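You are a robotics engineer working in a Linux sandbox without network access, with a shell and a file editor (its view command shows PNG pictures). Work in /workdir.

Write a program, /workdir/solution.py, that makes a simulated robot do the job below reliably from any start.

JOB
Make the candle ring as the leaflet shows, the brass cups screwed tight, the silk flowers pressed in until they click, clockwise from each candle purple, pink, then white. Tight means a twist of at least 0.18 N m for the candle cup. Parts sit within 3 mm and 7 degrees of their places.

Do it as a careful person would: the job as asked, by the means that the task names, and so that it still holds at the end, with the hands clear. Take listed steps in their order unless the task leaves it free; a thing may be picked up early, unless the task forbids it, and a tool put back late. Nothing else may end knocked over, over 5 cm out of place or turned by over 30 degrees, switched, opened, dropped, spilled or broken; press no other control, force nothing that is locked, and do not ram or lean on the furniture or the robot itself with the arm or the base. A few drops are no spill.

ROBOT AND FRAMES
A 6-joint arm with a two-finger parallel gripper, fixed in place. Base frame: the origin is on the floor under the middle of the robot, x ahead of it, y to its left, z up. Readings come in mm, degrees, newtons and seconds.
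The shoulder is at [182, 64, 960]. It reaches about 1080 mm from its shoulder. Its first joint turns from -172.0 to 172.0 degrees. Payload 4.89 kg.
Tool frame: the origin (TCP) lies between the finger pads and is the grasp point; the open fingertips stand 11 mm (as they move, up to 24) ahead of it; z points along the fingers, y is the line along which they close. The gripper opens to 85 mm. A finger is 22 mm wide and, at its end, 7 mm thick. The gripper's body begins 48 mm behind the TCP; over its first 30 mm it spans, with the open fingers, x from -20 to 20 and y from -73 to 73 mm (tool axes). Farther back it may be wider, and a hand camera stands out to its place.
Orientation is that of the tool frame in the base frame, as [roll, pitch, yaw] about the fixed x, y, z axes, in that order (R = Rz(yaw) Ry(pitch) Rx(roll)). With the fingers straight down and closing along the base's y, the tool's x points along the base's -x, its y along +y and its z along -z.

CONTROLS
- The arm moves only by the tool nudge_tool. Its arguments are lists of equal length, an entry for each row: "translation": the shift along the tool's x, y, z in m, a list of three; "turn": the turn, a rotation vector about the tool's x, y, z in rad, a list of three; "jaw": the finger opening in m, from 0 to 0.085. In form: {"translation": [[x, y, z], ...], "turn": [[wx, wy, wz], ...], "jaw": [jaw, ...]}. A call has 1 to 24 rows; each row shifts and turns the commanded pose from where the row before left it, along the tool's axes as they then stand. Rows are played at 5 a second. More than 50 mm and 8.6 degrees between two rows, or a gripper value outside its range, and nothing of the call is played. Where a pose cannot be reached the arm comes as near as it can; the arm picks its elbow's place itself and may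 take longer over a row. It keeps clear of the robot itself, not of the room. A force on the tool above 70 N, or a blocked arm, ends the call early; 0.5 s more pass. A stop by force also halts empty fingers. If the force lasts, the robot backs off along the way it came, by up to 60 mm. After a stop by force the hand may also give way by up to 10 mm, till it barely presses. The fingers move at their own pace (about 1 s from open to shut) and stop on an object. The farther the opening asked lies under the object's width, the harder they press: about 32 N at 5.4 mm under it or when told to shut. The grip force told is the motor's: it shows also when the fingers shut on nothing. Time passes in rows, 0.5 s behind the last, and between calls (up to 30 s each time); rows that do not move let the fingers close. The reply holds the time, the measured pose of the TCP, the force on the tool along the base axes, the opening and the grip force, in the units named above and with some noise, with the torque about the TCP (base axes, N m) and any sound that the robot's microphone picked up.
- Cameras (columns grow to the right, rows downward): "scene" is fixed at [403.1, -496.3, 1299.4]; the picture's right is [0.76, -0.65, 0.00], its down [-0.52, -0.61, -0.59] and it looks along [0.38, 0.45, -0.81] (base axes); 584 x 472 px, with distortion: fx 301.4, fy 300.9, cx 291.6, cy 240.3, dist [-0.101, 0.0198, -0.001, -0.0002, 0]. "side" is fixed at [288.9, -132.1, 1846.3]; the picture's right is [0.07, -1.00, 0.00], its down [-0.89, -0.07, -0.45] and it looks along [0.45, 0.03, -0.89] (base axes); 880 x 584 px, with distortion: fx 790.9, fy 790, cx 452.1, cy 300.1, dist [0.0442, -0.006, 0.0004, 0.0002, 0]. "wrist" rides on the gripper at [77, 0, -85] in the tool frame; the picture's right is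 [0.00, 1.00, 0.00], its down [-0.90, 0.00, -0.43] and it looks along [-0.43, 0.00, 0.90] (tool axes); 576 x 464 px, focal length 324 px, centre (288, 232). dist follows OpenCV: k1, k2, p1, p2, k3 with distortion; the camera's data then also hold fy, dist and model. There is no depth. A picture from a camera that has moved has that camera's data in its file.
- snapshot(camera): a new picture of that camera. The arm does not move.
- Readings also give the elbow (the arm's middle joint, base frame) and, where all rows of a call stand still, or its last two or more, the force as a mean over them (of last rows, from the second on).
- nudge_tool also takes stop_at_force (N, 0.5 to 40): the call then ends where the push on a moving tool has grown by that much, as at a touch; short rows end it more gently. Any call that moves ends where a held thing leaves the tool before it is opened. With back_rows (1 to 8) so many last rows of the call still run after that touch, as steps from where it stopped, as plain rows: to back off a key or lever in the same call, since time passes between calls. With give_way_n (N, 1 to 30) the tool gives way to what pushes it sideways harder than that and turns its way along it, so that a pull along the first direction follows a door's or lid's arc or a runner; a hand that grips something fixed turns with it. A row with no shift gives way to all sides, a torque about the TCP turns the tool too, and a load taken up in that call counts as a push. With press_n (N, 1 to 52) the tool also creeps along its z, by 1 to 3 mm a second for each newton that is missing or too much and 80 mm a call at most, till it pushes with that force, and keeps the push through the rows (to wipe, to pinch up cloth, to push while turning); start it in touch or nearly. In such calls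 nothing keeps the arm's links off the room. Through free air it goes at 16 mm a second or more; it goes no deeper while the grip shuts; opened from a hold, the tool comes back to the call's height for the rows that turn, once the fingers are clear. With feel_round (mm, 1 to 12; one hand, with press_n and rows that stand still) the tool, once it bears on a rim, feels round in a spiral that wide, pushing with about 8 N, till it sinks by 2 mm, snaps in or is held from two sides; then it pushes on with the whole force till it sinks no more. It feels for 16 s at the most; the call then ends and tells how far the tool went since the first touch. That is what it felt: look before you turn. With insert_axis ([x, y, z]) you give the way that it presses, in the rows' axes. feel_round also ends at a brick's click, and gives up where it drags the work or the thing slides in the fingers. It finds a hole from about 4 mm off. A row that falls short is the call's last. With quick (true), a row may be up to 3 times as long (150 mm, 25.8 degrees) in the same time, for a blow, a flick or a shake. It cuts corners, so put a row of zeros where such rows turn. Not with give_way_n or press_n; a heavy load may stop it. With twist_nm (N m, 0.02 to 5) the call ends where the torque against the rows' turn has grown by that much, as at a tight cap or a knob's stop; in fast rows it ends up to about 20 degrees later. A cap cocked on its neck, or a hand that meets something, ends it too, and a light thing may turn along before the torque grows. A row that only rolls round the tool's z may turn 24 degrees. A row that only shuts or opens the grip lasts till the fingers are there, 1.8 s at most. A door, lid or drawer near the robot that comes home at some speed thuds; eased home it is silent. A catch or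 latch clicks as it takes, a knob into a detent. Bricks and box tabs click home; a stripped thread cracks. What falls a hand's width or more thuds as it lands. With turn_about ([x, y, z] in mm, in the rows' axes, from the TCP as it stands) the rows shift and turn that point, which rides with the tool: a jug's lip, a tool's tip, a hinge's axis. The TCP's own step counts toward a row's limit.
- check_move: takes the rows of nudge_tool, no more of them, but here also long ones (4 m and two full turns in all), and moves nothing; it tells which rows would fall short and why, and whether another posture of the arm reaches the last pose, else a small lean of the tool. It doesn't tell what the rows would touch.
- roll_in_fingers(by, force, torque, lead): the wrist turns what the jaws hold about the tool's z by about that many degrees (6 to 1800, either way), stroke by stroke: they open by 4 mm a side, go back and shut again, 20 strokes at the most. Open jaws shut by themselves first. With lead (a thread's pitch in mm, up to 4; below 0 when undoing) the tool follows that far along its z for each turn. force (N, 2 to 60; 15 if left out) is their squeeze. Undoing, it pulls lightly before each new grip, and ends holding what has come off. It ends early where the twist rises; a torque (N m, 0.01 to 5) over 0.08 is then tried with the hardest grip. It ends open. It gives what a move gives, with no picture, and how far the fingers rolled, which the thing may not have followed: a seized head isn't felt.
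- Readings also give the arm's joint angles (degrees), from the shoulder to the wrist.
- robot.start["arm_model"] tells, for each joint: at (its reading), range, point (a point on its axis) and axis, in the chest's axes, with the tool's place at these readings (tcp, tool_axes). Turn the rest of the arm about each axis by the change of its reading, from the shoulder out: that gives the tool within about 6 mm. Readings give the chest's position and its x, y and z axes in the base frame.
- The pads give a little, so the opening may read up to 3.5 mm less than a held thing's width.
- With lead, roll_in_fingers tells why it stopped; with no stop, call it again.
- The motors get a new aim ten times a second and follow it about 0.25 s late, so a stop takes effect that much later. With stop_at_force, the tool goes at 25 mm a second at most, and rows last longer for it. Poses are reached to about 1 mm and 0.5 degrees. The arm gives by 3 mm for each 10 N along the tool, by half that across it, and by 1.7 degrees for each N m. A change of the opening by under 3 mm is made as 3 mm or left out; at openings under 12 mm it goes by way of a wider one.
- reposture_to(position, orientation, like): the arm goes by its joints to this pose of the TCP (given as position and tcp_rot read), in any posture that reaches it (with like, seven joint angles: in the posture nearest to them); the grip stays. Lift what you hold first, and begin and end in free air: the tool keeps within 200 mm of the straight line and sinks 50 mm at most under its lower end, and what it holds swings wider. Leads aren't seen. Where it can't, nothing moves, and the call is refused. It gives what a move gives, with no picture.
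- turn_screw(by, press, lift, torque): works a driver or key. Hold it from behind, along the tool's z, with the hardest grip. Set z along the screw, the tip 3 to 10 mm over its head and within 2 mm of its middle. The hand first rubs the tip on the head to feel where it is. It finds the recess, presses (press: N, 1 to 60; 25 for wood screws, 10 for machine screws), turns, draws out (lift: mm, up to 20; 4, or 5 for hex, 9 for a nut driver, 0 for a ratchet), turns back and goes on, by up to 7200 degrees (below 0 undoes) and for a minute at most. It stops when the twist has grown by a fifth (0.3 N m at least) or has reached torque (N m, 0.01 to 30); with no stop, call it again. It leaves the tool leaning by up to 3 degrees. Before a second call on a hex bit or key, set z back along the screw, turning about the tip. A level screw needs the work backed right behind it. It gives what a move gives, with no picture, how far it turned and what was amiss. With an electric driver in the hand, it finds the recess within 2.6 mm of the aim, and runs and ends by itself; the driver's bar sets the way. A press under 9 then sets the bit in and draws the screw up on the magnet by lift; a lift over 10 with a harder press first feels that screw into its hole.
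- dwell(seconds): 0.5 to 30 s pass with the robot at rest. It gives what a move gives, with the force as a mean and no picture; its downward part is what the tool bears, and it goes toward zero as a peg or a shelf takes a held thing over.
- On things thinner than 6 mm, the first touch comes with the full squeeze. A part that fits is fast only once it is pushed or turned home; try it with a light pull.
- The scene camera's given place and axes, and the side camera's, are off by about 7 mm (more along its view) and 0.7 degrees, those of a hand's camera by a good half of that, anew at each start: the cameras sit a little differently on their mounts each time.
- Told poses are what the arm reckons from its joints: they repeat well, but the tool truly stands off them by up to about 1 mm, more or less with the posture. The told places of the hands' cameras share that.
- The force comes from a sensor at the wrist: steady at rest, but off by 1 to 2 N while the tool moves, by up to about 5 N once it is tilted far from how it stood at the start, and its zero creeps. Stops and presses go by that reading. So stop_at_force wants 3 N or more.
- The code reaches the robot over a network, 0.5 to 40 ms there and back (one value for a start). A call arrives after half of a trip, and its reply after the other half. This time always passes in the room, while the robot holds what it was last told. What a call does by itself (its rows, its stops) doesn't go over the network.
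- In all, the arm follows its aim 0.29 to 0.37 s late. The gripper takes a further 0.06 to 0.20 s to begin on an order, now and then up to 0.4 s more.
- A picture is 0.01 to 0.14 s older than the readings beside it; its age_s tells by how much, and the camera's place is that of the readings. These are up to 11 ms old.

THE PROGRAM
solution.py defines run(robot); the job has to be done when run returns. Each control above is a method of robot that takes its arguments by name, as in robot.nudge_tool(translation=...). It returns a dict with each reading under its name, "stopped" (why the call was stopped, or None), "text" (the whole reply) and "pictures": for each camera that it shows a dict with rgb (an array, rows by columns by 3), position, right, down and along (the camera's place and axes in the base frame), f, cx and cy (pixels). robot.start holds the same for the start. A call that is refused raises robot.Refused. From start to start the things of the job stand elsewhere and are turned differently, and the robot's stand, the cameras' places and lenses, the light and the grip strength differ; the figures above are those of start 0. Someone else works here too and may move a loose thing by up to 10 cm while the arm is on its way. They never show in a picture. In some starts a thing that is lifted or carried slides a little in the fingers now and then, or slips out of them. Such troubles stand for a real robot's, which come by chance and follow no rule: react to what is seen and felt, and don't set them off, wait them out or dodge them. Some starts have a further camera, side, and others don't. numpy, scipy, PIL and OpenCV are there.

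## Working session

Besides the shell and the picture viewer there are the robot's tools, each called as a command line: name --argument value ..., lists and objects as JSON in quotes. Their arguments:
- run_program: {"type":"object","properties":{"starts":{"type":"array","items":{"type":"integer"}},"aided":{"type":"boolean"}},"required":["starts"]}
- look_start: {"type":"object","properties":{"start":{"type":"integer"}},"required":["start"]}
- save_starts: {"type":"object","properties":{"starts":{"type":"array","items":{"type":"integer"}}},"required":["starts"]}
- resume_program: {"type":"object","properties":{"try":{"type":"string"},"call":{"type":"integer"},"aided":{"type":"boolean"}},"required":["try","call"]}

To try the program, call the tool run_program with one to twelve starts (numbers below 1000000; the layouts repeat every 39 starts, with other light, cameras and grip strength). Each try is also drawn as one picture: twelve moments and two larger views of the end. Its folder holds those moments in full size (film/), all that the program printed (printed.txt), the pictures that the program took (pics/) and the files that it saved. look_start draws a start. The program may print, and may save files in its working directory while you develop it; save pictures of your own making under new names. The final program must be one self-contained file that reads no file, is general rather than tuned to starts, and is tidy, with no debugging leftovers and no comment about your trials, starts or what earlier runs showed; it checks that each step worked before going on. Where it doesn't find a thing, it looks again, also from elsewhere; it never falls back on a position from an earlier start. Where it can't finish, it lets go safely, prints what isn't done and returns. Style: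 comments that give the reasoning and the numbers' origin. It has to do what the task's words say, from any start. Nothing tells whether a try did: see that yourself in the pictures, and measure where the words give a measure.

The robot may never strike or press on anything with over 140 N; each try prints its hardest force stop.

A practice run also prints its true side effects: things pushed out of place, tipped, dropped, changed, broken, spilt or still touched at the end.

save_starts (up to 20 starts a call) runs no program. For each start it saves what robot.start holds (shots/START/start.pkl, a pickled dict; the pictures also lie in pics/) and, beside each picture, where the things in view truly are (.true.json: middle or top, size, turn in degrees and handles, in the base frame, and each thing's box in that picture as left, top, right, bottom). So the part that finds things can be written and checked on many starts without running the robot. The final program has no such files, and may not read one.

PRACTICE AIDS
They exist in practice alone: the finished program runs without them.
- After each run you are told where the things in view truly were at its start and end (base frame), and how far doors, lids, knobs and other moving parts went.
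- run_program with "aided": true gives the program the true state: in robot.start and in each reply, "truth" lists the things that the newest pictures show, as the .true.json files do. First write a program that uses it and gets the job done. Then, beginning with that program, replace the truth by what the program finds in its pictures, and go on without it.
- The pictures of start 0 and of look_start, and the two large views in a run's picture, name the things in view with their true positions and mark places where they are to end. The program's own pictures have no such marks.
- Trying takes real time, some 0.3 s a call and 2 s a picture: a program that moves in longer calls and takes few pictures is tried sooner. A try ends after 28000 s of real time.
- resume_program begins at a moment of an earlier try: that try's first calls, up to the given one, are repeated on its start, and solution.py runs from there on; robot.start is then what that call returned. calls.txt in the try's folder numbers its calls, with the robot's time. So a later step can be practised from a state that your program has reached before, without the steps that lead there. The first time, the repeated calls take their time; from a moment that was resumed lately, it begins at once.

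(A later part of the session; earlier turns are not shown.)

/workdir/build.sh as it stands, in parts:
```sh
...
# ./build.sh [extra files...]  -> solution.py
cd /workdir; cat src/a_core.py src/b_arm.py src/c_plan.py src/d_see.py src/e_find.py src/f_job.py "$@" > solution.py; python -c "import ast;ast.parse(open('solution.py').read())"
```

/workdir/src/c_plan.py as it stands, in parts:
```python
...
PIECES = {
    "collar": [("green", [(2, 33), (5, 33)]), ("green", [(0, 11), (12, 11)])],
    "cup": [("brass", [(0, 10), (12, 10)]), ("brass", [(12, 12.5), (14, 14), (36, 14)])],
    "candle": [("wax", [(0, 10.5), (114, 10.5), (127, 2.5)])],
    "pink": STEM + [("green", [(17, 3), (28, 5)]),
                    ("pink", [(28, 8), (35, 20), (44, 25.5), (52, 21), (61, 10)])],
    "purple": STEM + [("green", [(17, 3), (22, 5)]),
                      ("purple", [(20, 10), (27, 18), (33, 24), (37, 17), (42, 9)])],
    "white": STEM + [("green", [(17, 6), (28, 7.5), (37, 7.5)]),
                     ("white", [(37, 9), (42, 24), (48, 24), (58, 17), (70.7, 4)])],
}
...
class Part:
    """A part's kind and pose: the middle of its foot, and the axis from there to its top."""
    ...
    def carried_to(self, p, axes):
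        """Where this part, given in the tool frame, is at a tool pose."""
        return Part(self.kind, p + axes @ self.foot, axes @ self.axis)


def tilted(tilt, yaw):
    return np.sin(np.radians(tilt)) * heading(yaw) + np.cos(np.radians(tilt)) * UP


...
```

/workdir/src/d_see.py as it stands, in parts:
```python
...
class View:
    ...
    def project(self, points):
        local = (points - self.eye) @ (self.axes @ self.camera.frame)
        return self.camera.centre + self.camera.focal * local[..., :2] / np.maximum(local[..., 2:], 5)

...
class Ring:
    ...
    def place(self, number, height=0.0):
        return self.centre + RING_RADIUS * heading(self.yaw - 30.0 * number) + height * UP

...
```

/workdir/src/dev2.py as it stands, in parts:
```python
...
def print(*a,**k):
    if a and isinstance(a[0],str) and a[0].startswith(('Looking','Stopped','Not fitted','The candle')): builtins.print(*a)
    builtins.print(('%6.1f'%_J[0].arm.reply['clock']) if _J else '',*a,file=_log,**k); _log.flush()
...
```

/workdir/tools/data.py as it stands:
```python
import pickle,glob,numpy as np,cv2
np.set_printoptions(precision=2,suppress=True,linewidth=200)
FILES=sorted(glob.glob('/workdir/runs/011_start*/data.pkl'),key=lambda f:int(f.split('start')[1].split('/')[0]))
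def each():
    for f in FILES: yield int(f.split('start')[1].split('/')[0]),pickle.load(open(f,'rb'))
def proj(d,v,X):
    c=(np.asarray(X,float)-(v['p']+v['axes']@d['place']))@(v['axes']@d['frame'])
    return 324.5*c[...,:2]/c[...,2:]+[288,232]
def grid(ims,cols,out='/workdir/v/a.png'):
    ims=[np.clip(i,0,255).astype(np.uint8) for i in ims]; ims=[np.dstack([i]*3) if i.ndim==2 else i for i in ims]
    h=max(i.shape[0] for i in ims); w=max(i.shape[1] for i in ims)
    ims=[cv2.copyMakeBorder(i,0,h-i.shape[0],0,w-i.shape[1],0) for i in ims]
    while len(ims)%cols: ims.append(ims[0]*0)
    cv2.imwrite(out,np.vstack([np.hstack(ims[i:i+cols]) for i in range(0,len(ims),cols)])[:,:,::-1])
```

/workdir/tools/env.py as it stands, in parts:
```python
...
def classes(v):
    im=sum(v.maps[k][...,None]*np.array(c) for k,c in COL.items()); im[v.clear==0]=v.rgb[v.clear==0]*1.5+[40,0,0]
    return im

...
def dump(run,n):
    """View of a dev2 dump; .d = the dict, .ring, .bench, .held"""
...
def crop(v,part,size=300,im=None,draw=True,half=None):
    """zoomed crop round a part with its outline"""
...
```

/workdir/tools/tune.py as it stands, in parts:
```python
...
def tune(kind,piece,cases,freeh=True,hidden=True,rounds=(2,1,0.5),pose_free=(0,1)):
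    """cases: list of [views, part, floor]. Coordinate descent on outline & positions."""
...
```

View /workdir/v/a.png

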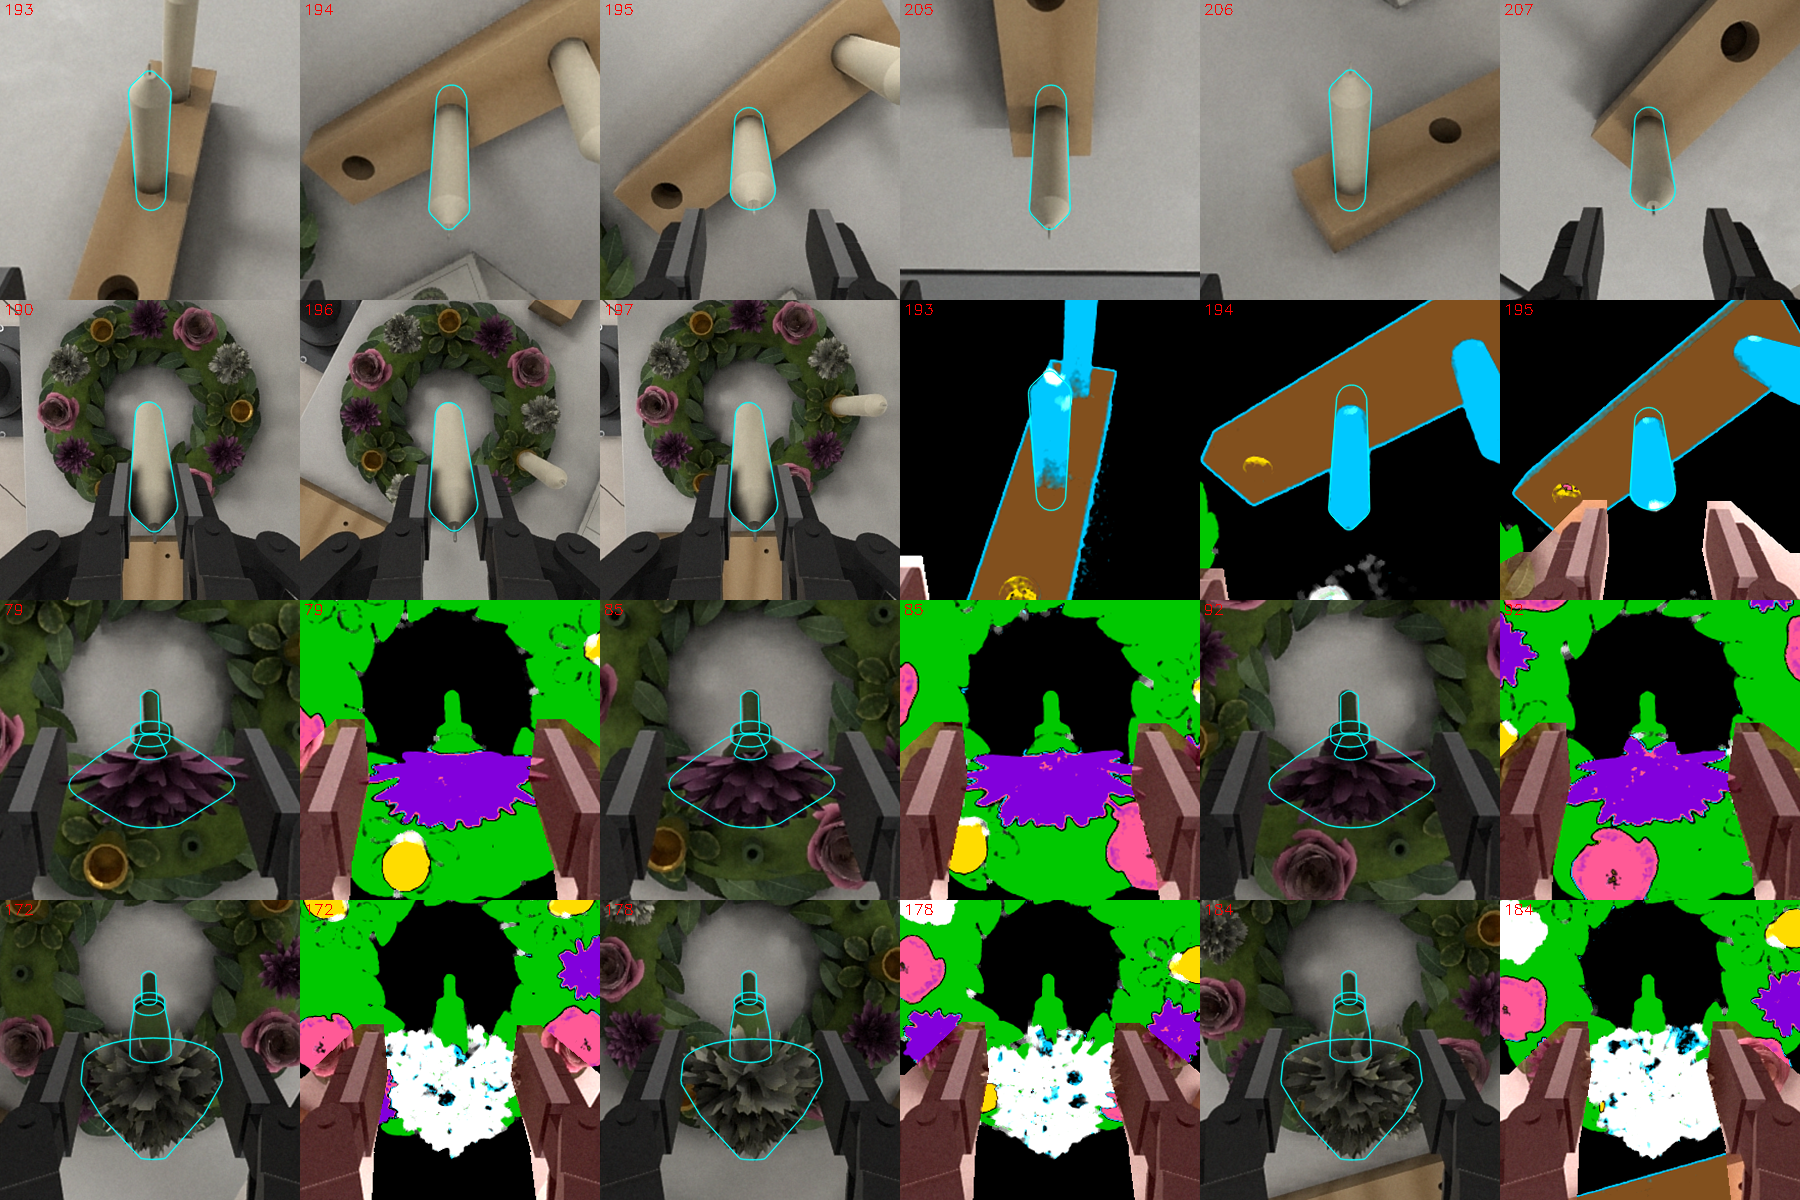

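```bash
cd /workdir; cat > /tmp/a.py <<'EOF'
exec(open('/workdir/tools/tune.py').read())
R='013_start2'
D=lambda *n:[dump(R,k) for k in n]
def inhand(*ns):
    out=[]
    for n in ns:
        v=dump(R,n); out.append([[v,v],v.held.carried_to(v.p,v.axes),-np.inf])
    return out
PIECES['purple'][-1]=('purple',[(25,12),(28,21),(33,23),(37,17),(42,9)])
PIECES['purple'][-2]=('green',[(17,4),(26,7)])
cases=[[D(76,77,78),Part('purple',[469.8,-604.3,739.7]),739.7],[D(82,83,84),Part('purple',[579.3,-612.3,739.7]),739.7],[D(89,90,91),Part('purple',[458.3,-322.8,745.7]),759.7],[[dump('012_start0',k) for k in (89,90,91)],Part('purple',[622.1,-273.8,745.9]),759.9]]+inhand(79,85,92)
tune('purple',-1,cases,rounds=(1,.5)); tune('purple',-2,cases,rounds=(1,.5))
ims=[crop(c[0][-1],c[1]) for c in cases][1:]
PIECES['white'][-1]=('white',[(34,10),(39,22),(48,24),(58,18),(68,7)])
cases=[[D(169,170,171),Part('white',[539.9,-319.8,745.7]),759.7],[D(175,176,177),Part('white',[461.9,-486.8,745.7]),759.7],[D(181,182,183),Part('white',[624.4,-399.8,745.7]),759.7]]+inhand(172,178,184)
cases+=[[[dump('012_start0',k) for k in (74,75,92)],Part('white',[657.9,-513.7,791.7],-tilted(46.6,-74)),739.9,1],[[dump('012_start0',k) for k in (84,79,76)],Part('white',[880.1,-414.6,795.4],-tilted(36.7,-158)),739.9,1]]
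tune('white',-1,cases,rounds=(1,.5)); tune('white',-2,cases,rounds=(1,.5)); 
print([c[1].tilt for c in cases])
ims+=[crop(c[0][-1],c[1]) for c in cases[:6]]+[crop(v,c[1]) for c in cases[6:] for v in c[0]]
grid(ims,6)
EOF
python /tmp/a.py
```

```text
purple [[26.0, 11.0], [29.0, 21.0], [33.0, 24.0], [38.0, 17.0], [41.0, 8.0]]
   [ 470.3 -604.3  739.7] [0.61 0.5  0.54]
   [ 578.3 -612.8  739.7] [0.55 0.58 0.45]
   [ 458.8 -322.8  745.7] [0.75 0.74 0.69]
   [ 622.6 -273.8  745.9] [0.79 0.74 0.73]
   [ 599.81 -104.57  930.38] [0.77 0.77]
   [ 586.78 -107.68  929.19] [0.73 0.73]
   [603.48 -97.53 929.8 ] [0.65 0.65]
purple [[15.0, 5.0], [23.0, 8.0]]
   [ 470.3 -604.3  739.7] [0.61 0.5  0.54]
   [ 578.3 -612.8  739.7] [0.55 0.58 0.45]
   [ 458.8 -322.8  745.7] [0.75 0.74 0.69]
   [ 622.6 -273.8  745.9] [0.79 0.74 0.73]
   [ 599.81 -104.57  930.38] [0.77 0.77]
   [ 587.28 -108.18  929.19] [0.73 0.73]
   [603.48 -97.53 929.8 ] [0.64 0.64]
white [[36.0, 2.0], [37.0, 23.0], [46.5, 23.5], [59.0, 18.0], [68.0, 3.5]]
   [ 540.9 -318.8  745.7] [0.77 0.77 0.63]
   [ 462.9 -486.3  745.7] [0.78 0.79 0.59]
   [ 624.9 -400.3  745.7] [0.74 0.74 0.62]
   [590.87 -87.95 930.59] [0.67 0.67]
   [ 602.68 -100.73  929.66] [0.62 0.62]
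   [ 580.07 -104.51  929.82] [0.7 0.7]
   [ 658.4 -513.2  793.2] [0.61 0.76 0.7 ]
   [ 881.21 -414.13  796.27] [0.71 0.71 0.5 ]
white [[16.5, 6.0], [27.0, 6.5], [39.0, 6.5]]
   [ 540.9 -318.8  745.7] [0.77 0.77 0.63]
   [ 462.9 -486.3  745.7] [0.78 0.79 0.59]
   [ 624.9 -400.3  745.7] [0.74 0.74 0.63]
   [590.87 -87.95 930.59] [0.67 0.67]
   [ 602.68 -100.73  929.66] [0.62 0.62]
   [ 580.07 -104.51  929.82] [0.71 0.71]
   [ 658.4 -513.2  793.2] [0.64 0.8  0.72]
   [ 881.21 -414.13  796.27] [0.75 0.74 0.51]
[np.float64(0.0), np.float64(0.0), np.float64(0.0), np.float64(54.90301737223262), np.float64(55.00033439671497), np.float64(55.00033446282869), np.float64(133.4), np.float64(145.27507247718052)]
```

View /workdir/v/a.png

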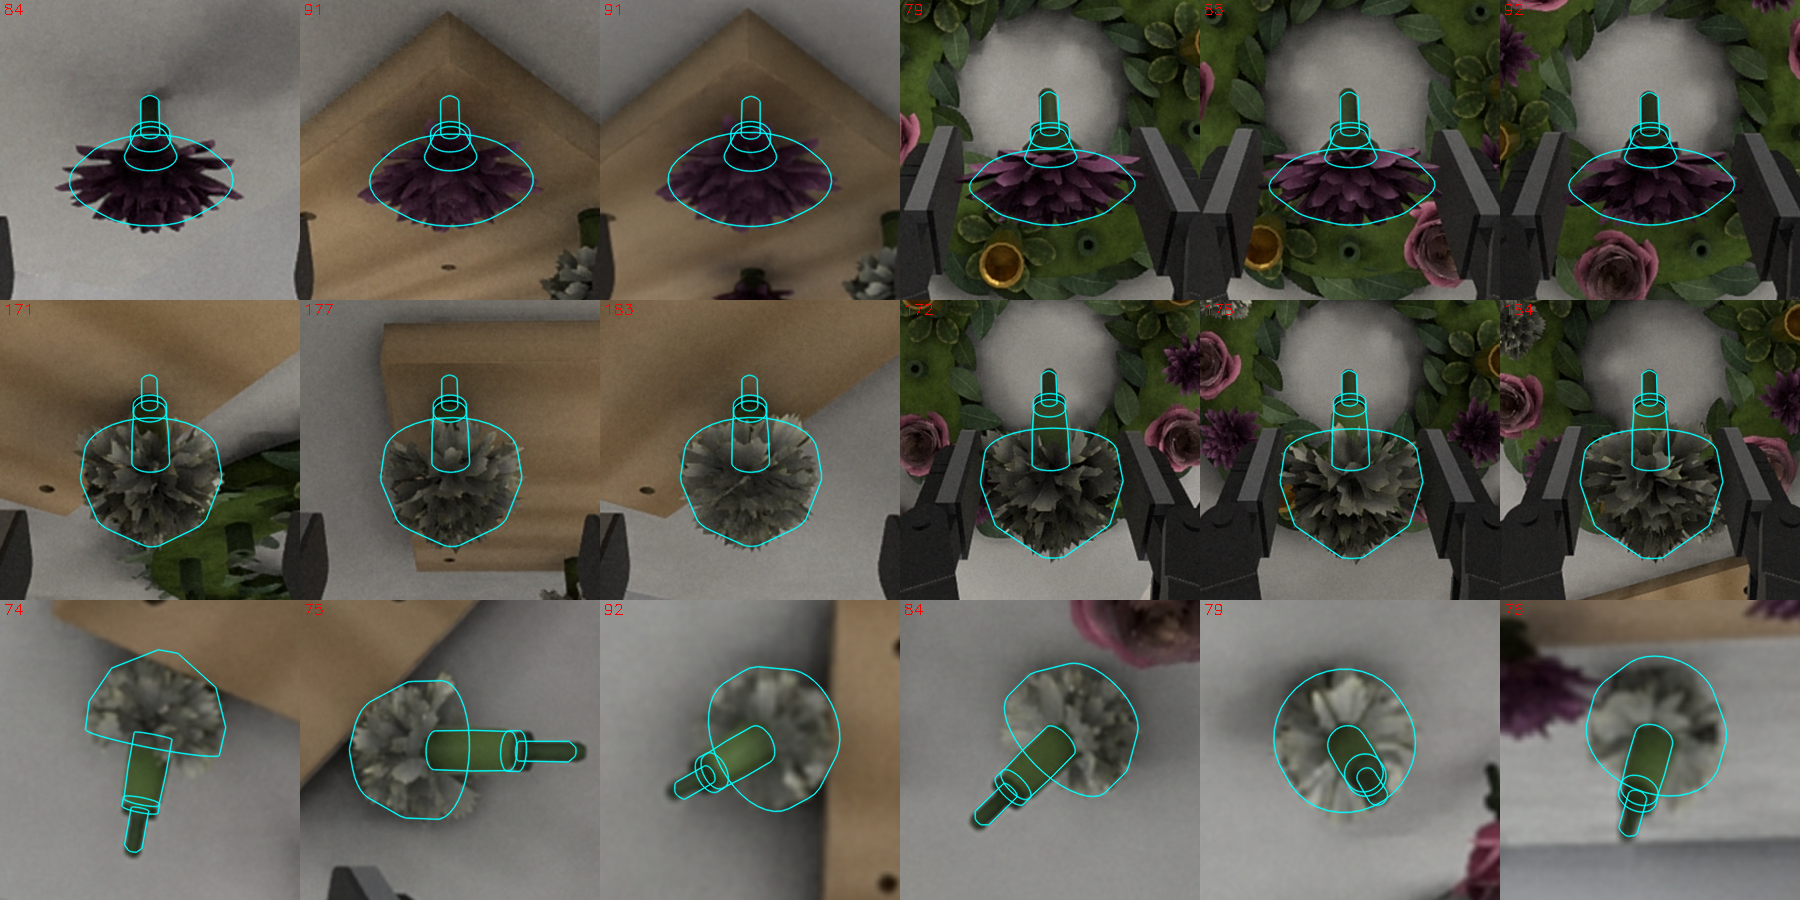

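```bash
cd /workdir; python - <<'EOF'
def sub(f,a,b,n=1):
    s=open(f).read(); assert s.count(a)>=1,(f,a); open(f,'w').write(s.replace(a,b))
P='src/c_plan.py'
sub(P,'[(0, 10.5), (114, 10.5), (127, 2.5)]','[(0, 9.5), (4, 10.5), (108, 10.5), (120, 3)]')
sub(P,'[("green", [(17, 3), (22, 5)]),','[("green", [(17, 5), (25, 8)]),')
sub(P,'[(20, 10), (27, 18), (33, 24), (37, 17), (42, 9)]','[(25, 11), (29, 21), (33, 24), (38, 17), (42, 8)]')
sub(P,'[(17, 6), (28, 7.5), (37, 7.5)]','[(17, 6), (27, 6.8), (37, 6.8)]')
sub(P,'[(37, 9), (42, 24), (48, 24), (58, 17), (70.7, 4)]','[(35, 8), (37, 23), (47, 24), (59, 18), (69, 4)]')
EOF
awk '/fit_part \(white 11\)/{f=1} f' runs/013_start2/log.txt | grep " track \|hover" | head -12 | cut -c1-200; grep -c "Looking" runs/013_start2/log.txt;  grep "track" runs/013_start2/log.txt | sed -n '1p;10p;20p;30p;40p;50p;55,62p'
cat > /tmp/a.py <<'EOF'
exec(open('/workdir/tools/env.py').read())
R='013_start2'; ims=[]
for n in (191,192,185,211):
    v=dump(R,n); im=v.rgb.copy()
    for k in range(12): cv2.circle(im,tuple(v.project(v.ring.place(k,70)).round().astype(int).tolist()),2,(255,0,0),-1)
    ims+=[im*1.3,classes(v)]
grid(ims,4)
EOF
python /tmp/a.py
```

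```text
1833.1 track (V190 0) -> [707.44 -96.56 739.7 ] [591.1 -97.8] 0.75 
1835.1 hover (<candle [706.1 -96.3 787.7] t0.0 y0> 54.00 ) -> <S 122.6 [ 707.7 -101.2  901.2] z[-0.  0. -1.]>  
1835.1 track (V191 0) -> [706.08 -98.02 739.7 ] [591.2 -98.7] 0.38 
1886.5 track (V196 0) -> [706.03 -98.9  739.7 ] [ 591. -100.] 0.54 
1888.7 hover (<candle [ 591.  -105.   739.7] t0.0 y0> 30 ) -> <S 44.2 [ 595.4 -109.7  854. ] z[ 0.  0. -1.]>  
1895.7 track (V197 0) -> None [ 591. -100.] 0.54 
1897.2  ! hover (<candle [ 527.5 -105.   750.2] t90.0 y0> 30 ) no room to set the candle down
1919.6 track (V200 0) -> [709.04 -98.4  739.7 ] [ 593.8 -100. ] 0.79 
1949.8 track (V208 0) -> None [ 593.8 -100. ] 0.79 
1951.3  ! hover (<candle [ 650.3 -300.   750.2] t90.0 y0> 30 ) no room to set the candle down
1994.4 track (V218 0) -> [708.78 -99.37 739.7 ] [593.1 -99.8] 0.23 
2048.8 track (V234 0) -> [708.83 -98.63 739.7 ] [592.9 -99.6] 0.50 
11
  81.5 track (V16 0) -> [707.27 -98.45 739.7 ] [592.3 -99.6] 0.57 
 427.1 track (V44 4) -> [ 536.62 -199.61  739.7 ] [593.1 -99.4] 0.59 
 936.7 track (V80 1) -> [ 692.64 -157.98  739.7 ] [ 592.8 -100.9] 0.24 
1199.1 track (V117 9) -> [590.74  14.43 739.7 ] [ 592.7 -100.6] 1.00 
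1407.4 track (V137 0) -> [707.53 -96.64 739.7 ] [591.4 -97.9] 0.68 
1590.2 track (V163 9) -> [590.77  16.65 739.7 ] [592.1 -98.3] 0.69 
1696.7 track (V173 3) -> [ 592.76 -212.65  739.7 ] [591.2 -97.6] 0.98 
1739.5 track (V178 0) -> [705.07 -96.25 739.7 ] [590.1 -98.1] 0.92 
1744.6 track (V179 7) -> [489.19 -42.09 739.7 ] [588.9 -99.4] 0.19 
1790.3 track (V184 0) -> [705.03 -96.13 739.7 ] [590.  -97.5] 0.66 
1793.8 track (V185 11) -> [688.32 -38.96 739.7 ] [590.5 -99.3] 1.63 
1833.1 track (V190 0) -> [707.44 -96.56 739.7 ] [591.1 -97.8] 0.75 
1835.1 track (V191 0) -> [706.08 -98.02 739.7 ] [591.2 -98.7] 0.38 
1886.5 track (V196 0) -> [706.03 -98.9  739.7 ] [ 591. -100.] 0.54 
```

View /workdir/v/a.png

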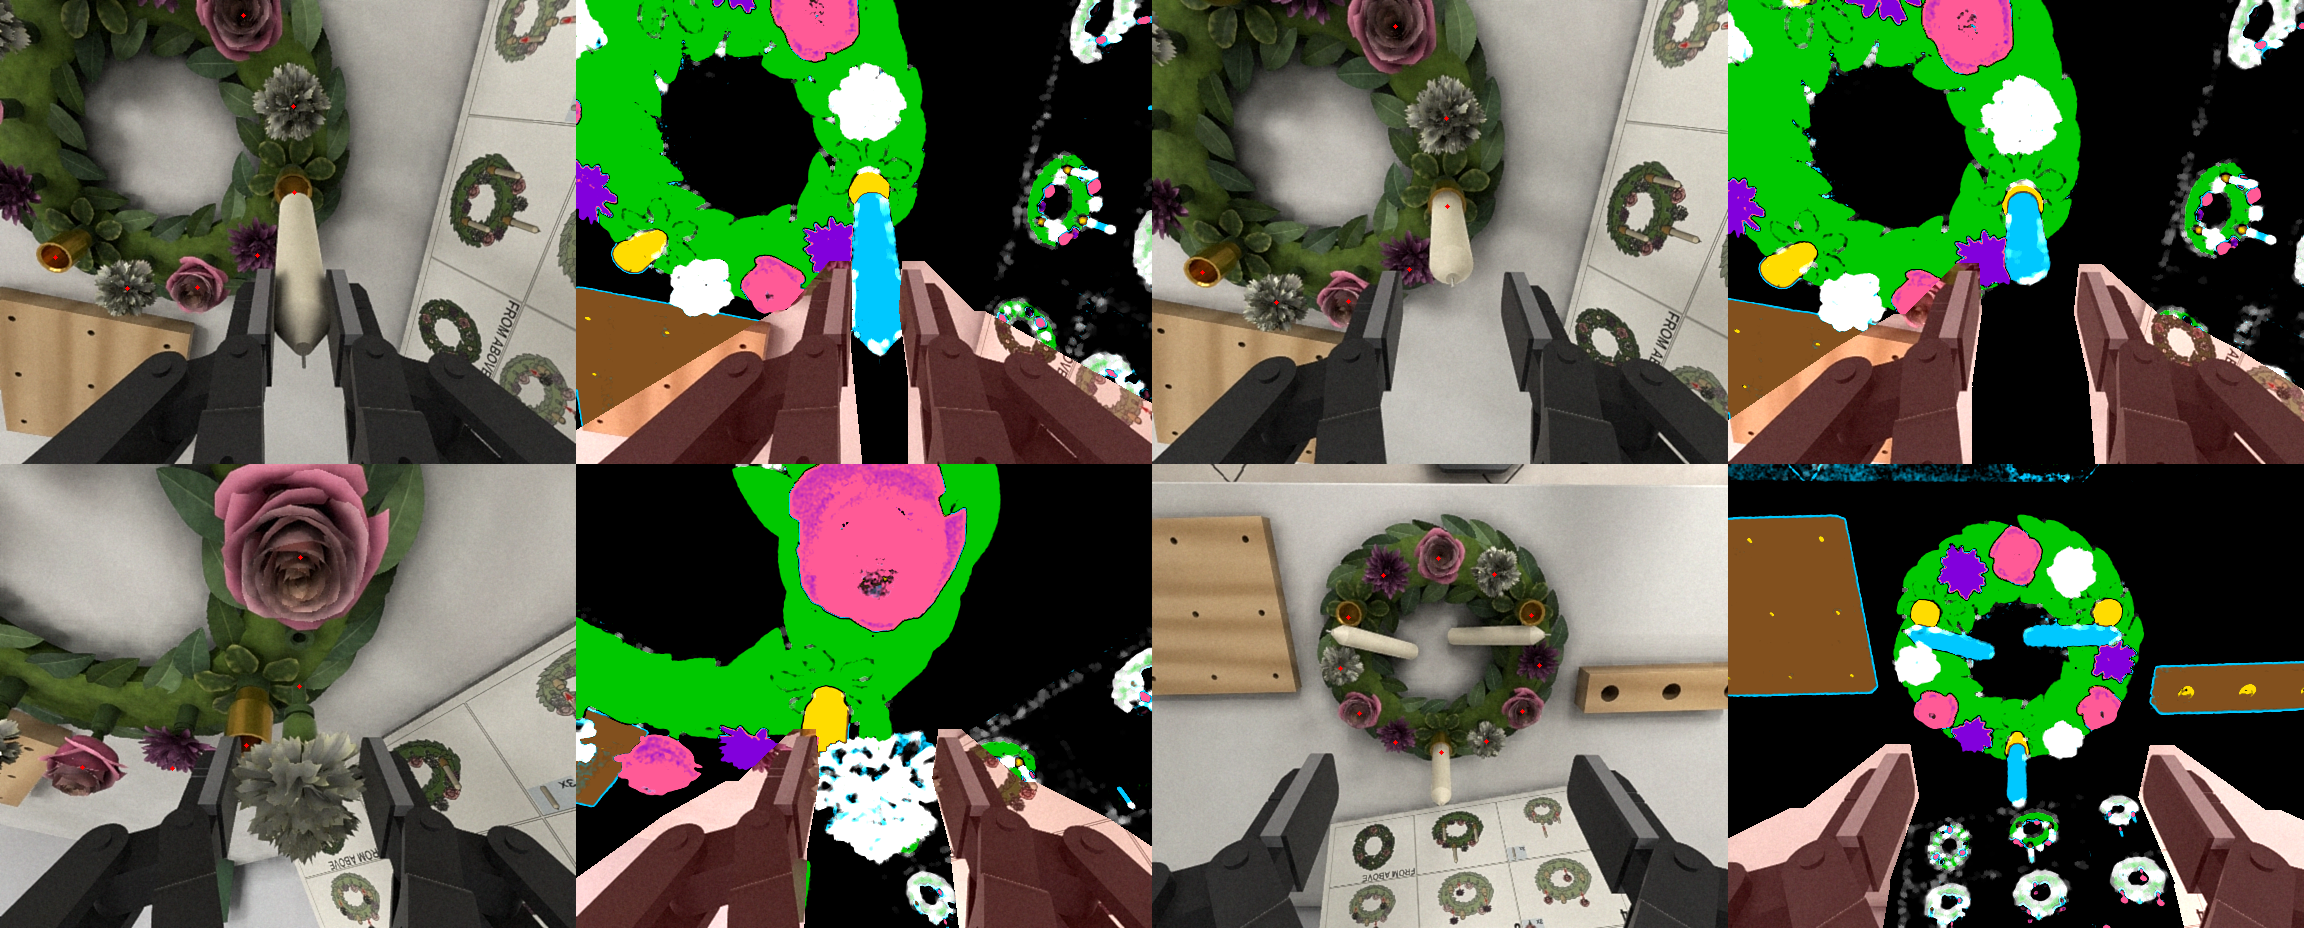

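```bash
cd /workdir && wc -l src/*.py && cat src/a_core.py src/b_arm.py
```

```text
   223 src/a_core.py
   165 src/b_arm.py
   292 src/c_plan.py
   311 src/d_see.py
    28 src/dev.py
    61 src/dev2.py
    16 src/e1.py
    33 src/e2.py
    33 src/e3.py
    34 src/e4.py
    37 src/e5.py
    27 src/e6.py
    41 src/e7.py
    25 src/e8.py
   331 src/e_find.py
   437 src/f_job.py
    76 src/lib0.py
  2170 total
"""Builds the candle ring: collars, cups, pink, purple and white flowers, candles.

Everything is found with the wrist camera, which is first calibrated on the ring.
Lengths are in mm, angles in degrees, forces in N, all in the robot's base frame.
The parts' sizes were measured from pictures and with the gripper.
"""
from collections import namedtuple
from functools import cached_property
from itertools import combinations

import cv2
import numpy as np
from scipy.optimize import least_squares
from scipy.spatial.transform import Rotation

UP = np.array([0.0, 0.0, 1.0])
FINGERS_DOWN = np.diag([-1.0, 1.0, -1.0])

# The ring has twelve places, 30 degrees apart; every fourth one is a stud.
# Heights count from the bench top.
RING_RADIUS = 115.0
RING_HALF_WIDTH = 42.0
MOSS_TOP = 22.0
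SOCKET_TOP = 38.0
STUD_TOP = 42.0
BOARD_TOP = 20.0
STAND_TOP = 32.0
PEG_LENGTH = 14.0


class Trouble(Exception):
    """A step did not work; the caller looks again and tries anew."""


# ---------------------------------------------------------------- geometry

def norm(v):
    return np.linalg.norm(v, axis=-1)


def unit(v):
    v = np.asarray(v, float)
    return v / np.maximum(norm(v), 1e-9)[..., None]


def turn(axis, degrees):
    """Rotation matrix (or matrices) about an axis."""
    return Rotation.from_rotvec(unit(axis) * np.radians(degrees)[..., None]).as_matrix()


def heading(degrees):
    a = np.radians(degrees)
    return np.stack([np.cos(a), np.sin(a), np.zeros_like(a)], -1)


def bearing(v):
    v = np.asarray(v)
    return np.degrees(np.arctan2(v[..., 1], v[..., 0]))


def angle_between(a, b):
    return np.degrees(np.arccos(np.clip(np.sum(unit(a) * unit(b), -1), -1, 1)))


def wrap(degrees, period=360.0):
    return (degrees + period / 2) % period - period / 2


def tool_axes(yaw, lean=0.0):
    """Fingers closing level and leaning towards the heading `yaw`.

    A positive lean puts the camera on the low side, a negative one on the high side.
    """
    yaw, lean = np.broadcast_arrays(np.asarray(yaw, float), np.asarray(lean, float))
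    return turn(UP, yaw) @ turn([0, 1, 0], -lean) @ FINGERS_DOWN


def square_to(axis):
    """Two unit vectors square to an axis and to each other."""
    first = unit(np.cross(axis, UP if abs(axis[2]) < 0.9 else [1.0, 0, 0]))
    return first, np.cross(axis, first)


def tip_reach(opening):
    """How far the fingertips stand ahead of the TCP: 11 mm open, 24.3 shut (57 mm links)."""
    return 11.0 + 0.957 * (np.sqrt(57.15 ** 2 - (opening / 2 - 4.9) ** 2) - 43.04)


# -------------------------------------------------------------- kinematics

class Kinematics:
    """Closed-form model of the six-joint arm, elbow up, for many poses at once."""

    def __init__(self, start):
        model = start["arm_model"]
        point, axis = np.array(model["point"]), np.array(model["axis"])
        self.base = np.array(start["chest position"]) + [point[0, 0], point[0, 1], point[1, 2]]
        self.upper = norm(np.cross(point[3] - point[1], axis[1]))
        self.fore = norm(np.cross(point[4] - point[3], axis[1]))
        self.side = (point[6] - point[0]) @ axis[1]
        self.link = norm(np.cross(point[6] - point[5], axis[6]))
        self.hand = (np.array(model["tcp"]) - point[5]) @ axis[6]
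        # Stay off the joints' ends, the stretched elbow and the wrist's singular poses.
        limits = np.array(model["range"])[[0, 1, 3, 4, 5, 6]] + [5.0, -5.0]
        limits[2, 0] = 10.0
        limits[3] = 15.0, 255.0
        limits[4] = 22.0, 158.0
        self.low, self.high = limits.T

    def joints(self, p, axes):
        """Joint angles for tool poses, and whether the arm can take them."""
        z = axes[..., 2]
        wrist = p - self.hand * z - self.base
        swing = bearing(wrist) - np.degrees(
            np.arcsin(self.side / np.maximum(norm(wrist[..., :2]), self.side)))
        out, across = heading(swing), heading(swing + 90)
        link = unit(np.cross(z, across))
        end = wrist - self.link * link
        r, h = np.sum(end * out, -1), end[..., 2]
        cosine = (r * r + h * h - self.upper ** 2 - self.fore ** 2) / (2 * self.upper * self.fore)
        elbow = np.arccos(np.clip(cosine, -1, 1))
        shoulder = np.arctan2(r, h) - np.arctan2(self.fore * np.sin(elbow),
                                                 self.upper + self.fore * np.cos(elbow))
        pitch = shoulder + elbow + np.pi / 2 - np.arctan2(np.sum(link * out, -1), link[..., 2])
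        roll = np.arctan2(np.sum(np.cross(link, -axes[..., 0]) * z, -1),
                          np.sum(link * -axes[..., 0], -1))
        q = np.stack([swing, np.degrees(shoulder), np.degrees(elbow), np.degrees(pitch),
                      angle_between(z, across), np.degrees(roll)], -1)
        return q, np.all((q >= self.low) & (q <= self.high), -1)

    def chain(self, q):
        """TCP, tool axes and the links' corner points for joint angles."""
        out, across = heading(q[..., 0]), heading(q[..., 0] + 90)

        def in_plane(degrees):
            a = np.radians(degrees)[..., None]
            return np.sin(a) * out + np.cos(a) * UP

        elbow = self.base + self.upper * in_plane(q[..., 1])
        end = elbow + self.fore * in_plane(q[..., 1] + q[..., 2])
        link = in_plane(q[..., 1] + q[..., 2] - q[..., 3] + 90)
        corner = end + self.side * across
        wrist = corner + self.link * link
        bend, roll = np.radians(q[..., 4:5]), np.radians(q[..., 5:6])
        z = np.cos(bend) * across + np.sin(bend) * np.cross(across, link)
        x = -(np.cos(roll) * link + np.sin(roll) * np.cross(z, link))
        axes = np.stack([x, np.cross(z, x), z], -1)
        return wrist + self.hand * z, axes, (elbow, end, corner, wrist)

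    def link_balls(self, q):
        """Centres and radii of balls that cover the forearm and the wrist housings."""
        elbow, end, corner, wrist = self.chain(q)[2]
        centres = [elbow + (end - elbow) * t for t in (0.3, 0.5, 0.65, 0.8, 0.9)]
        centres += [end + (corner - end) * t for t in (-0.2, 0.1, 0.4, 0.7, 1.0)]
        centres += [corner + (wrist - corner) * t for t in (-0.25, 0.35, 0.7, 1.0)]
        return np.stack(centres, -2), np.full(len(centres), 50.0)


def hand_balls(opening):
    """Balls (x, y, z, radius in the tool frame) that cover gripper, camera and flange."""
    half, tip = opening / 2, tip_reach(opening)
    finger = [(8, half + 3.5, tip - 3, 3.6), (3, half + 3.5, tip - 3, 3.6),
              (7, half + 5, tip - 11, 5), (5, half + 7, tip - 21, 7.5),
              (4, half + 9, tip - 33, 10), (5, half + 12, tip - 47, 13),
              (3, half + 14, tip - 60, 17), (0, 42 + half / 4, -62, 21),
              (0, 42, -80, 22), (0, 18, -70, 22)]
    balls = [(sx * x, sy * y, z, r) for x, y, z, r in finger
             for sy in (1, -1) for sx in ((1, -1) if x else (1,))]
    balls += [(0, 0, z, 42) for z in (-112, -140, -170, -200, -235, -265)]
    balls += [(82, y, -98, 22) for y in (-6, 6)] + [(55, 0, -108, 20)]
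    balls += [(-52, 0, z, 22) for z in (-92, -118)]
    return np.array(balls, float)


# ---------------------------------------------------------------- obstacles

class Obstacles:
    """What the arm has to keep clear of: the bench and simple shapes standing on it."""

    def __init__(self, bench):
        self.bench = bench
        self.posts = []     # x, y, radius, top, radius of the circle it is swept round
        self.blocks = []    # centre, yaw, half sizes, top
        self.solids = []    # convex solids, as rows of outward normal and offset

    def gaps(self, centres, radii):
        """Distance of each ball from the nearest shape; the bench itself is left out."""
        gap = np.full(centres.shape[:-1], 500.0)
        x, y, z = np.moveaxis(centres, -1, 0)
        for px, py, radius, top, sweep in self.posts:
            out = np.abs(np.hypot(x - px, y - py) - sweep) - radius
            gap = np.minimum(gap, self._corner(out, z - top))
        for centre, yaw, half, top in self.blocks:
            local = np.abs((centres - centre) @ turn(UP, yaw))[..., :2] - half
            out = self._corner(local[..., 0], local[..., 1])
            gap = np.minimum(gap, self._corner(out, z - top))
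        for faces in self.solids:
            gap = np.minimum(gap, np.max(centres @ faces[:, :3].T - faces[:, 3], -1))
        return gap - radii

    @staticmethod
    def _corner(a, b):
        return np.hypot(np.maximum(a, 0), np.maximum(b, 0)) + np.minimum(np.maximum(a, b), 0)

    def room(self, kinematics, q, opening, load=None):
        """Least clearance of arm, hand and load for joint angles.

        The fingertips are placed to a millimetre and have to work close to things,
        so their clearance counts threefold, and over the bare bench tenfold.
        """
        p, axes, _ = kinematics.chain(q)
        balls = hand_balls(opening)
        weight = np.where(balls[:, 3] <= 10, 3.0, np.where(balls[:, 3] <= 17, 2.0, 1.0))
        if load is not None:
            balls, weight = np.vstack([balls, load]), np.r_[weight, np.ones(len(load))]
        centres = p[..., None, :] + balls[:, :3] @ np.swapaxes(axes, -1, -2)
        links, radii = kinematics.link_balls(q)
        centres, radii = np.concatenate([centres, links], -2), np.r_[balls[:, 3], radii]
        weight = np.r_[weight, np.ones(links.shape[-2])]
        over_bench = (centres[..., 2] - radii - self.bench) * np.where(weight == 3, 10.0, weight)
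        column = norm(centres[..., :2] - kinematics.base[:2]) - radii - 110.0
        column[..., len(balls):len(balls) + 3] = 500.0
        return np.minimum(np.minimum(self.gaps(centres, radii) * weight, over_bench), column).min(-1)


# ------------------------------------------------------------------ motion

class Arm:
    """Moves the tool, turning poses in the base frame into the robot's rows."""

    ROW_SHIFT, ROW_TURN, ROWS = 42.0, 7.5, 24    # just inside the limits of a call

    def __init__(self, robot):
        self.robot = robot
        self.kinematics = Kinematics(robot.start)
        self.jaw = 85.0
        self.load = None    # balls in the tool frame that cover the held part
        self.heard = ""
        self.tare = 0.0
        self.take(robot.start)

    def take(self, reply):
        self.reply = reply
        self.p = np.array(reply["position"], float)
        self.axes = Rotation.from_euler("xyz", reply["tcp_rot"], degrees=True).as_matrix()
        self.q = np.array(reply["joint angles"], float)[[0, 1, 3, 4, 5, 6]]
        self.width = reply["width"]
        self.force = np.array(reply.get("mean force", reply["ft_force"]), float)
        self.listen(reply)
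        return reply

    def listen(self, reply):
        self.heard += "".join(line for line in reply["text"].splitlines() if "heard" in line)

    def zero(self):
        """Note the force reading in free air; it creeps, and depends on the tool's tilt."""
        self.tare = self.force[2]

    @property
    def push(self):
        """How hard the tool presses down."""
        return self.force[2] - self.tare

    def play(self, points, frames, **options):
        """One call through the given poses, reckoned from the measured pose."""
        p, axes, shifts, turns = self.p, self.axes, [], []
        for point, frame in zip(points, frames):
            shifts.append((axes.T @ (point - p) / 1000).tolist())
            turns.append(Rotation.from_matrix(axes.T @ frame).as_rotvec().tolist())
            p, axes = point, frame
        return self.take(self.robot.nudge_tool(translation=shifts, turn=turns,
                                               jaw=[self.jaw / 1000] * len(shifts), **options))

    def stay(self, rows=1, **options):
        return self.play([self.p] * rows, [self.axes] * rows, **options)

    def grip(self, opening):
        self.jaw = float(np.clip(opening, 0, 85))
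        self.stay(2)
        return self.width

    def shift(self, by, step=ROW_SHIFT, rest=0, **options):
        """A straight move by a vector. Being relative, it is safe to use under load."""
        rows = min(self.ROWS - rest, max(1, int(np.ceil(norm(by) / step))))
        points = [self.p + np.asarray(by) * min(k, rows) / rows for k in range(1, rows + rest + 1)]
        return self.play(points, [self.axes] * len(points), **options)

    def line(self, p, axes=None, step=ROW_SHIFT, **options):
        """A short straight move to a pose, with a last row at rest to let the arm settle."""
        swing = Rotation.from_matrix(self.axes.T @ (self.axes if axes is None else axes)).as_rotvec()
        rows = max(norm(p - self.p) / step, np.degrees(norm(swing)) / self.ROW_TURN)
        rows = int(np.clip(np.ceil(rows), 1, self.ROWS - 1))
        part = np.minimum(np.arange(1, rows + 2) / rows, 1)[:, None]
        frames = self.axes @ Rotation.from_rotvec(part * swing).as_matrix()
        return self.play(self.p + part * (p - self.p), frames, **options)

    def settle(self, p, axes, within=0.45):
        """Trim the pose in free air; the joints stick by about half a millimetre."""
        for _ in range(4):
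            askew = np.degrees(Rotation.from_matrix(self.axes.T @ axes).magnitude())
            if norm(self.p - p) < within and askew < 0.35:
                return
            self.line(p, axes)
        if norm(self.p - p) > 3:
            raise Trouble("the arm did not get to its pose")

    def touch(self, by, force=3.0, step=2.0):
        """Move slowly by a vector; true if the tool met something on the way."""
        reply = self.shift(by, step, stop_at_force=force)
        if reply["stopped"] and "left the tool" in reply["stopped"]:
            raise Trouble("the part slipped out")
        return bool(reply["stopped"])

    def feel_for_hole(self, radius, force):
        """Let the robot feel round for a hole straight below, and press the part into it."""
        self.stay(2, press_n=force, feel_round=radius, insert_axis=(-UP @ self.axes).tolist())

    def unload(self):
        """Rise till the tool barely presses; the arm gives by some 0.25 mm a newton."""
        for _ in range(3):
            if self.push > 3:
                self.shift(0.2 * self.push * UP, rest=1)

    def _raised(self, q, height):
        """Joint angles for the same tool axes at a height, drawn in if that is out of reach."""
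        p, axes, _ = self.kinematics.chain(q)
        inward = unit((self.kinematics.base - p) * [1, 1, 0])
        options = p + max(height - p[2], 0) * UP + np.arange(0, 200, 15)[:, None] * inward
        angles, ok = self.kinematics.joints(options, np.tile(axes, (len(options), 1, 1)))
        return angles[np.argmax(ok)] if ok.any() else q

    @staticmethod
    def _trace(corners):
        """Joint angles at most 1.5 degrees apart along a path with the given corners."""
        legs = [np.linspace(a, b, 2 + int(np.abs(b - a).max() / 1.5))[1:]
                for a, b in zip(corners, corners[1:])]
        return np.vstack([corners[0]] + legs)

    def route(self, goal, obstacles):
        """The lowest path by the joints that keeps 30 mm of room, or as much as its ends have."""
        opening = max(self.jaw, self.width)
        ends = obstacles.room(self.kinematics, np.array([self.q, goal]), opening, self.load)
        ready = self.kinematics.joints(
            self.kinematics.base + 480 * heading((self.q[0] + goal[0]) / 2 + 16) + 80 * UP,
            FINGERS_DOWN)[0]
        ready[5] = (self.q[5] + goal[5]) / 2
        paths = [[self.q, goal]]
        for via in ([], [ready]):
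            paths += [[self.q, self._raised(self.q, obstacles.bench + h), *via,
                       self._raised(goal, obstacles.bench + h), goal]
                      for h in (130, 170, 220, 280, 350)]
        best, best_spare = None, -np.inf
        for corners in paths:
            trace = self._trace(corners)
            gone = np.r_[0, np.cumsum(norm(np.diff(self.kinematics.chain(trace)[0], axis=0))
                                      + 2 * norm(np.diff(trace[:, 3:], axis=0)))]
            wanted = np.minimum(30, np.minimum(ends[0] - 4 + gone / 6,
                                               ends[1] - 4 + (gone[-1] - gone) / 6))
            room = obstacles.room(self.kinematics, trace, opening, self.load)
            spare = (room - wanted).min()
            if spare >= 0:
                return trace
            if spare > best_spare and room.min() > min(3, ends.min() - 4):
                best, best_spare = trace, spare
        if best is None:
            raise Trouble("no free way for the arm")
        return best

    def travel(self, p, axes, obstacles):
        """Go to a pose round the obstacles, starting and ending gently."""
        goal, ok = self.kinematics.joints(np.asarray(p, float), axes)
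        if not ok:
            raise Trouble("a pose is out of reach")
        trace = self.route(goal, obstacles)
        points, frames, _ = self.kinematics.chain(trace)
        swings = Rotation.from_matrix(np.swapaxes(frames[:-1], 1, 2) @ frames[1:]).magnitude()
        effort = np.maximum(norm(np.diff(points, axis=0)) / self.ROW_SHIFT,
                            np.degrees(swings) / self.ROW_TURN)
        effort = np.r_[0, np.cumsum(effort + 1e-6)]
        rows = int(np.ceil(effort[-1])) + 1
        marks = np.minimum((np.arange(1, rows + 2) - 0.5) / (rows - 0.5 + 1e-6), 1) * effort[-1]
        path = np.stack([np.interp(marks, effort, joint) for joint in trace.T], -1)
        points, frames, _ = self.kinematics.chain(path)
        points[-1], frames[-1] = p, axes
        for part in np.array_split(np.arange(len(path)), int(np.ceil(len(path) / self.ROWS))):
            reply = self.play(points[part], frames[part])
            if reply["stopped"] or norm(self.p - points[part[-1]]) > 15:
                raise Trouble("a move was cut short: %s" % reply["stopped"])
```

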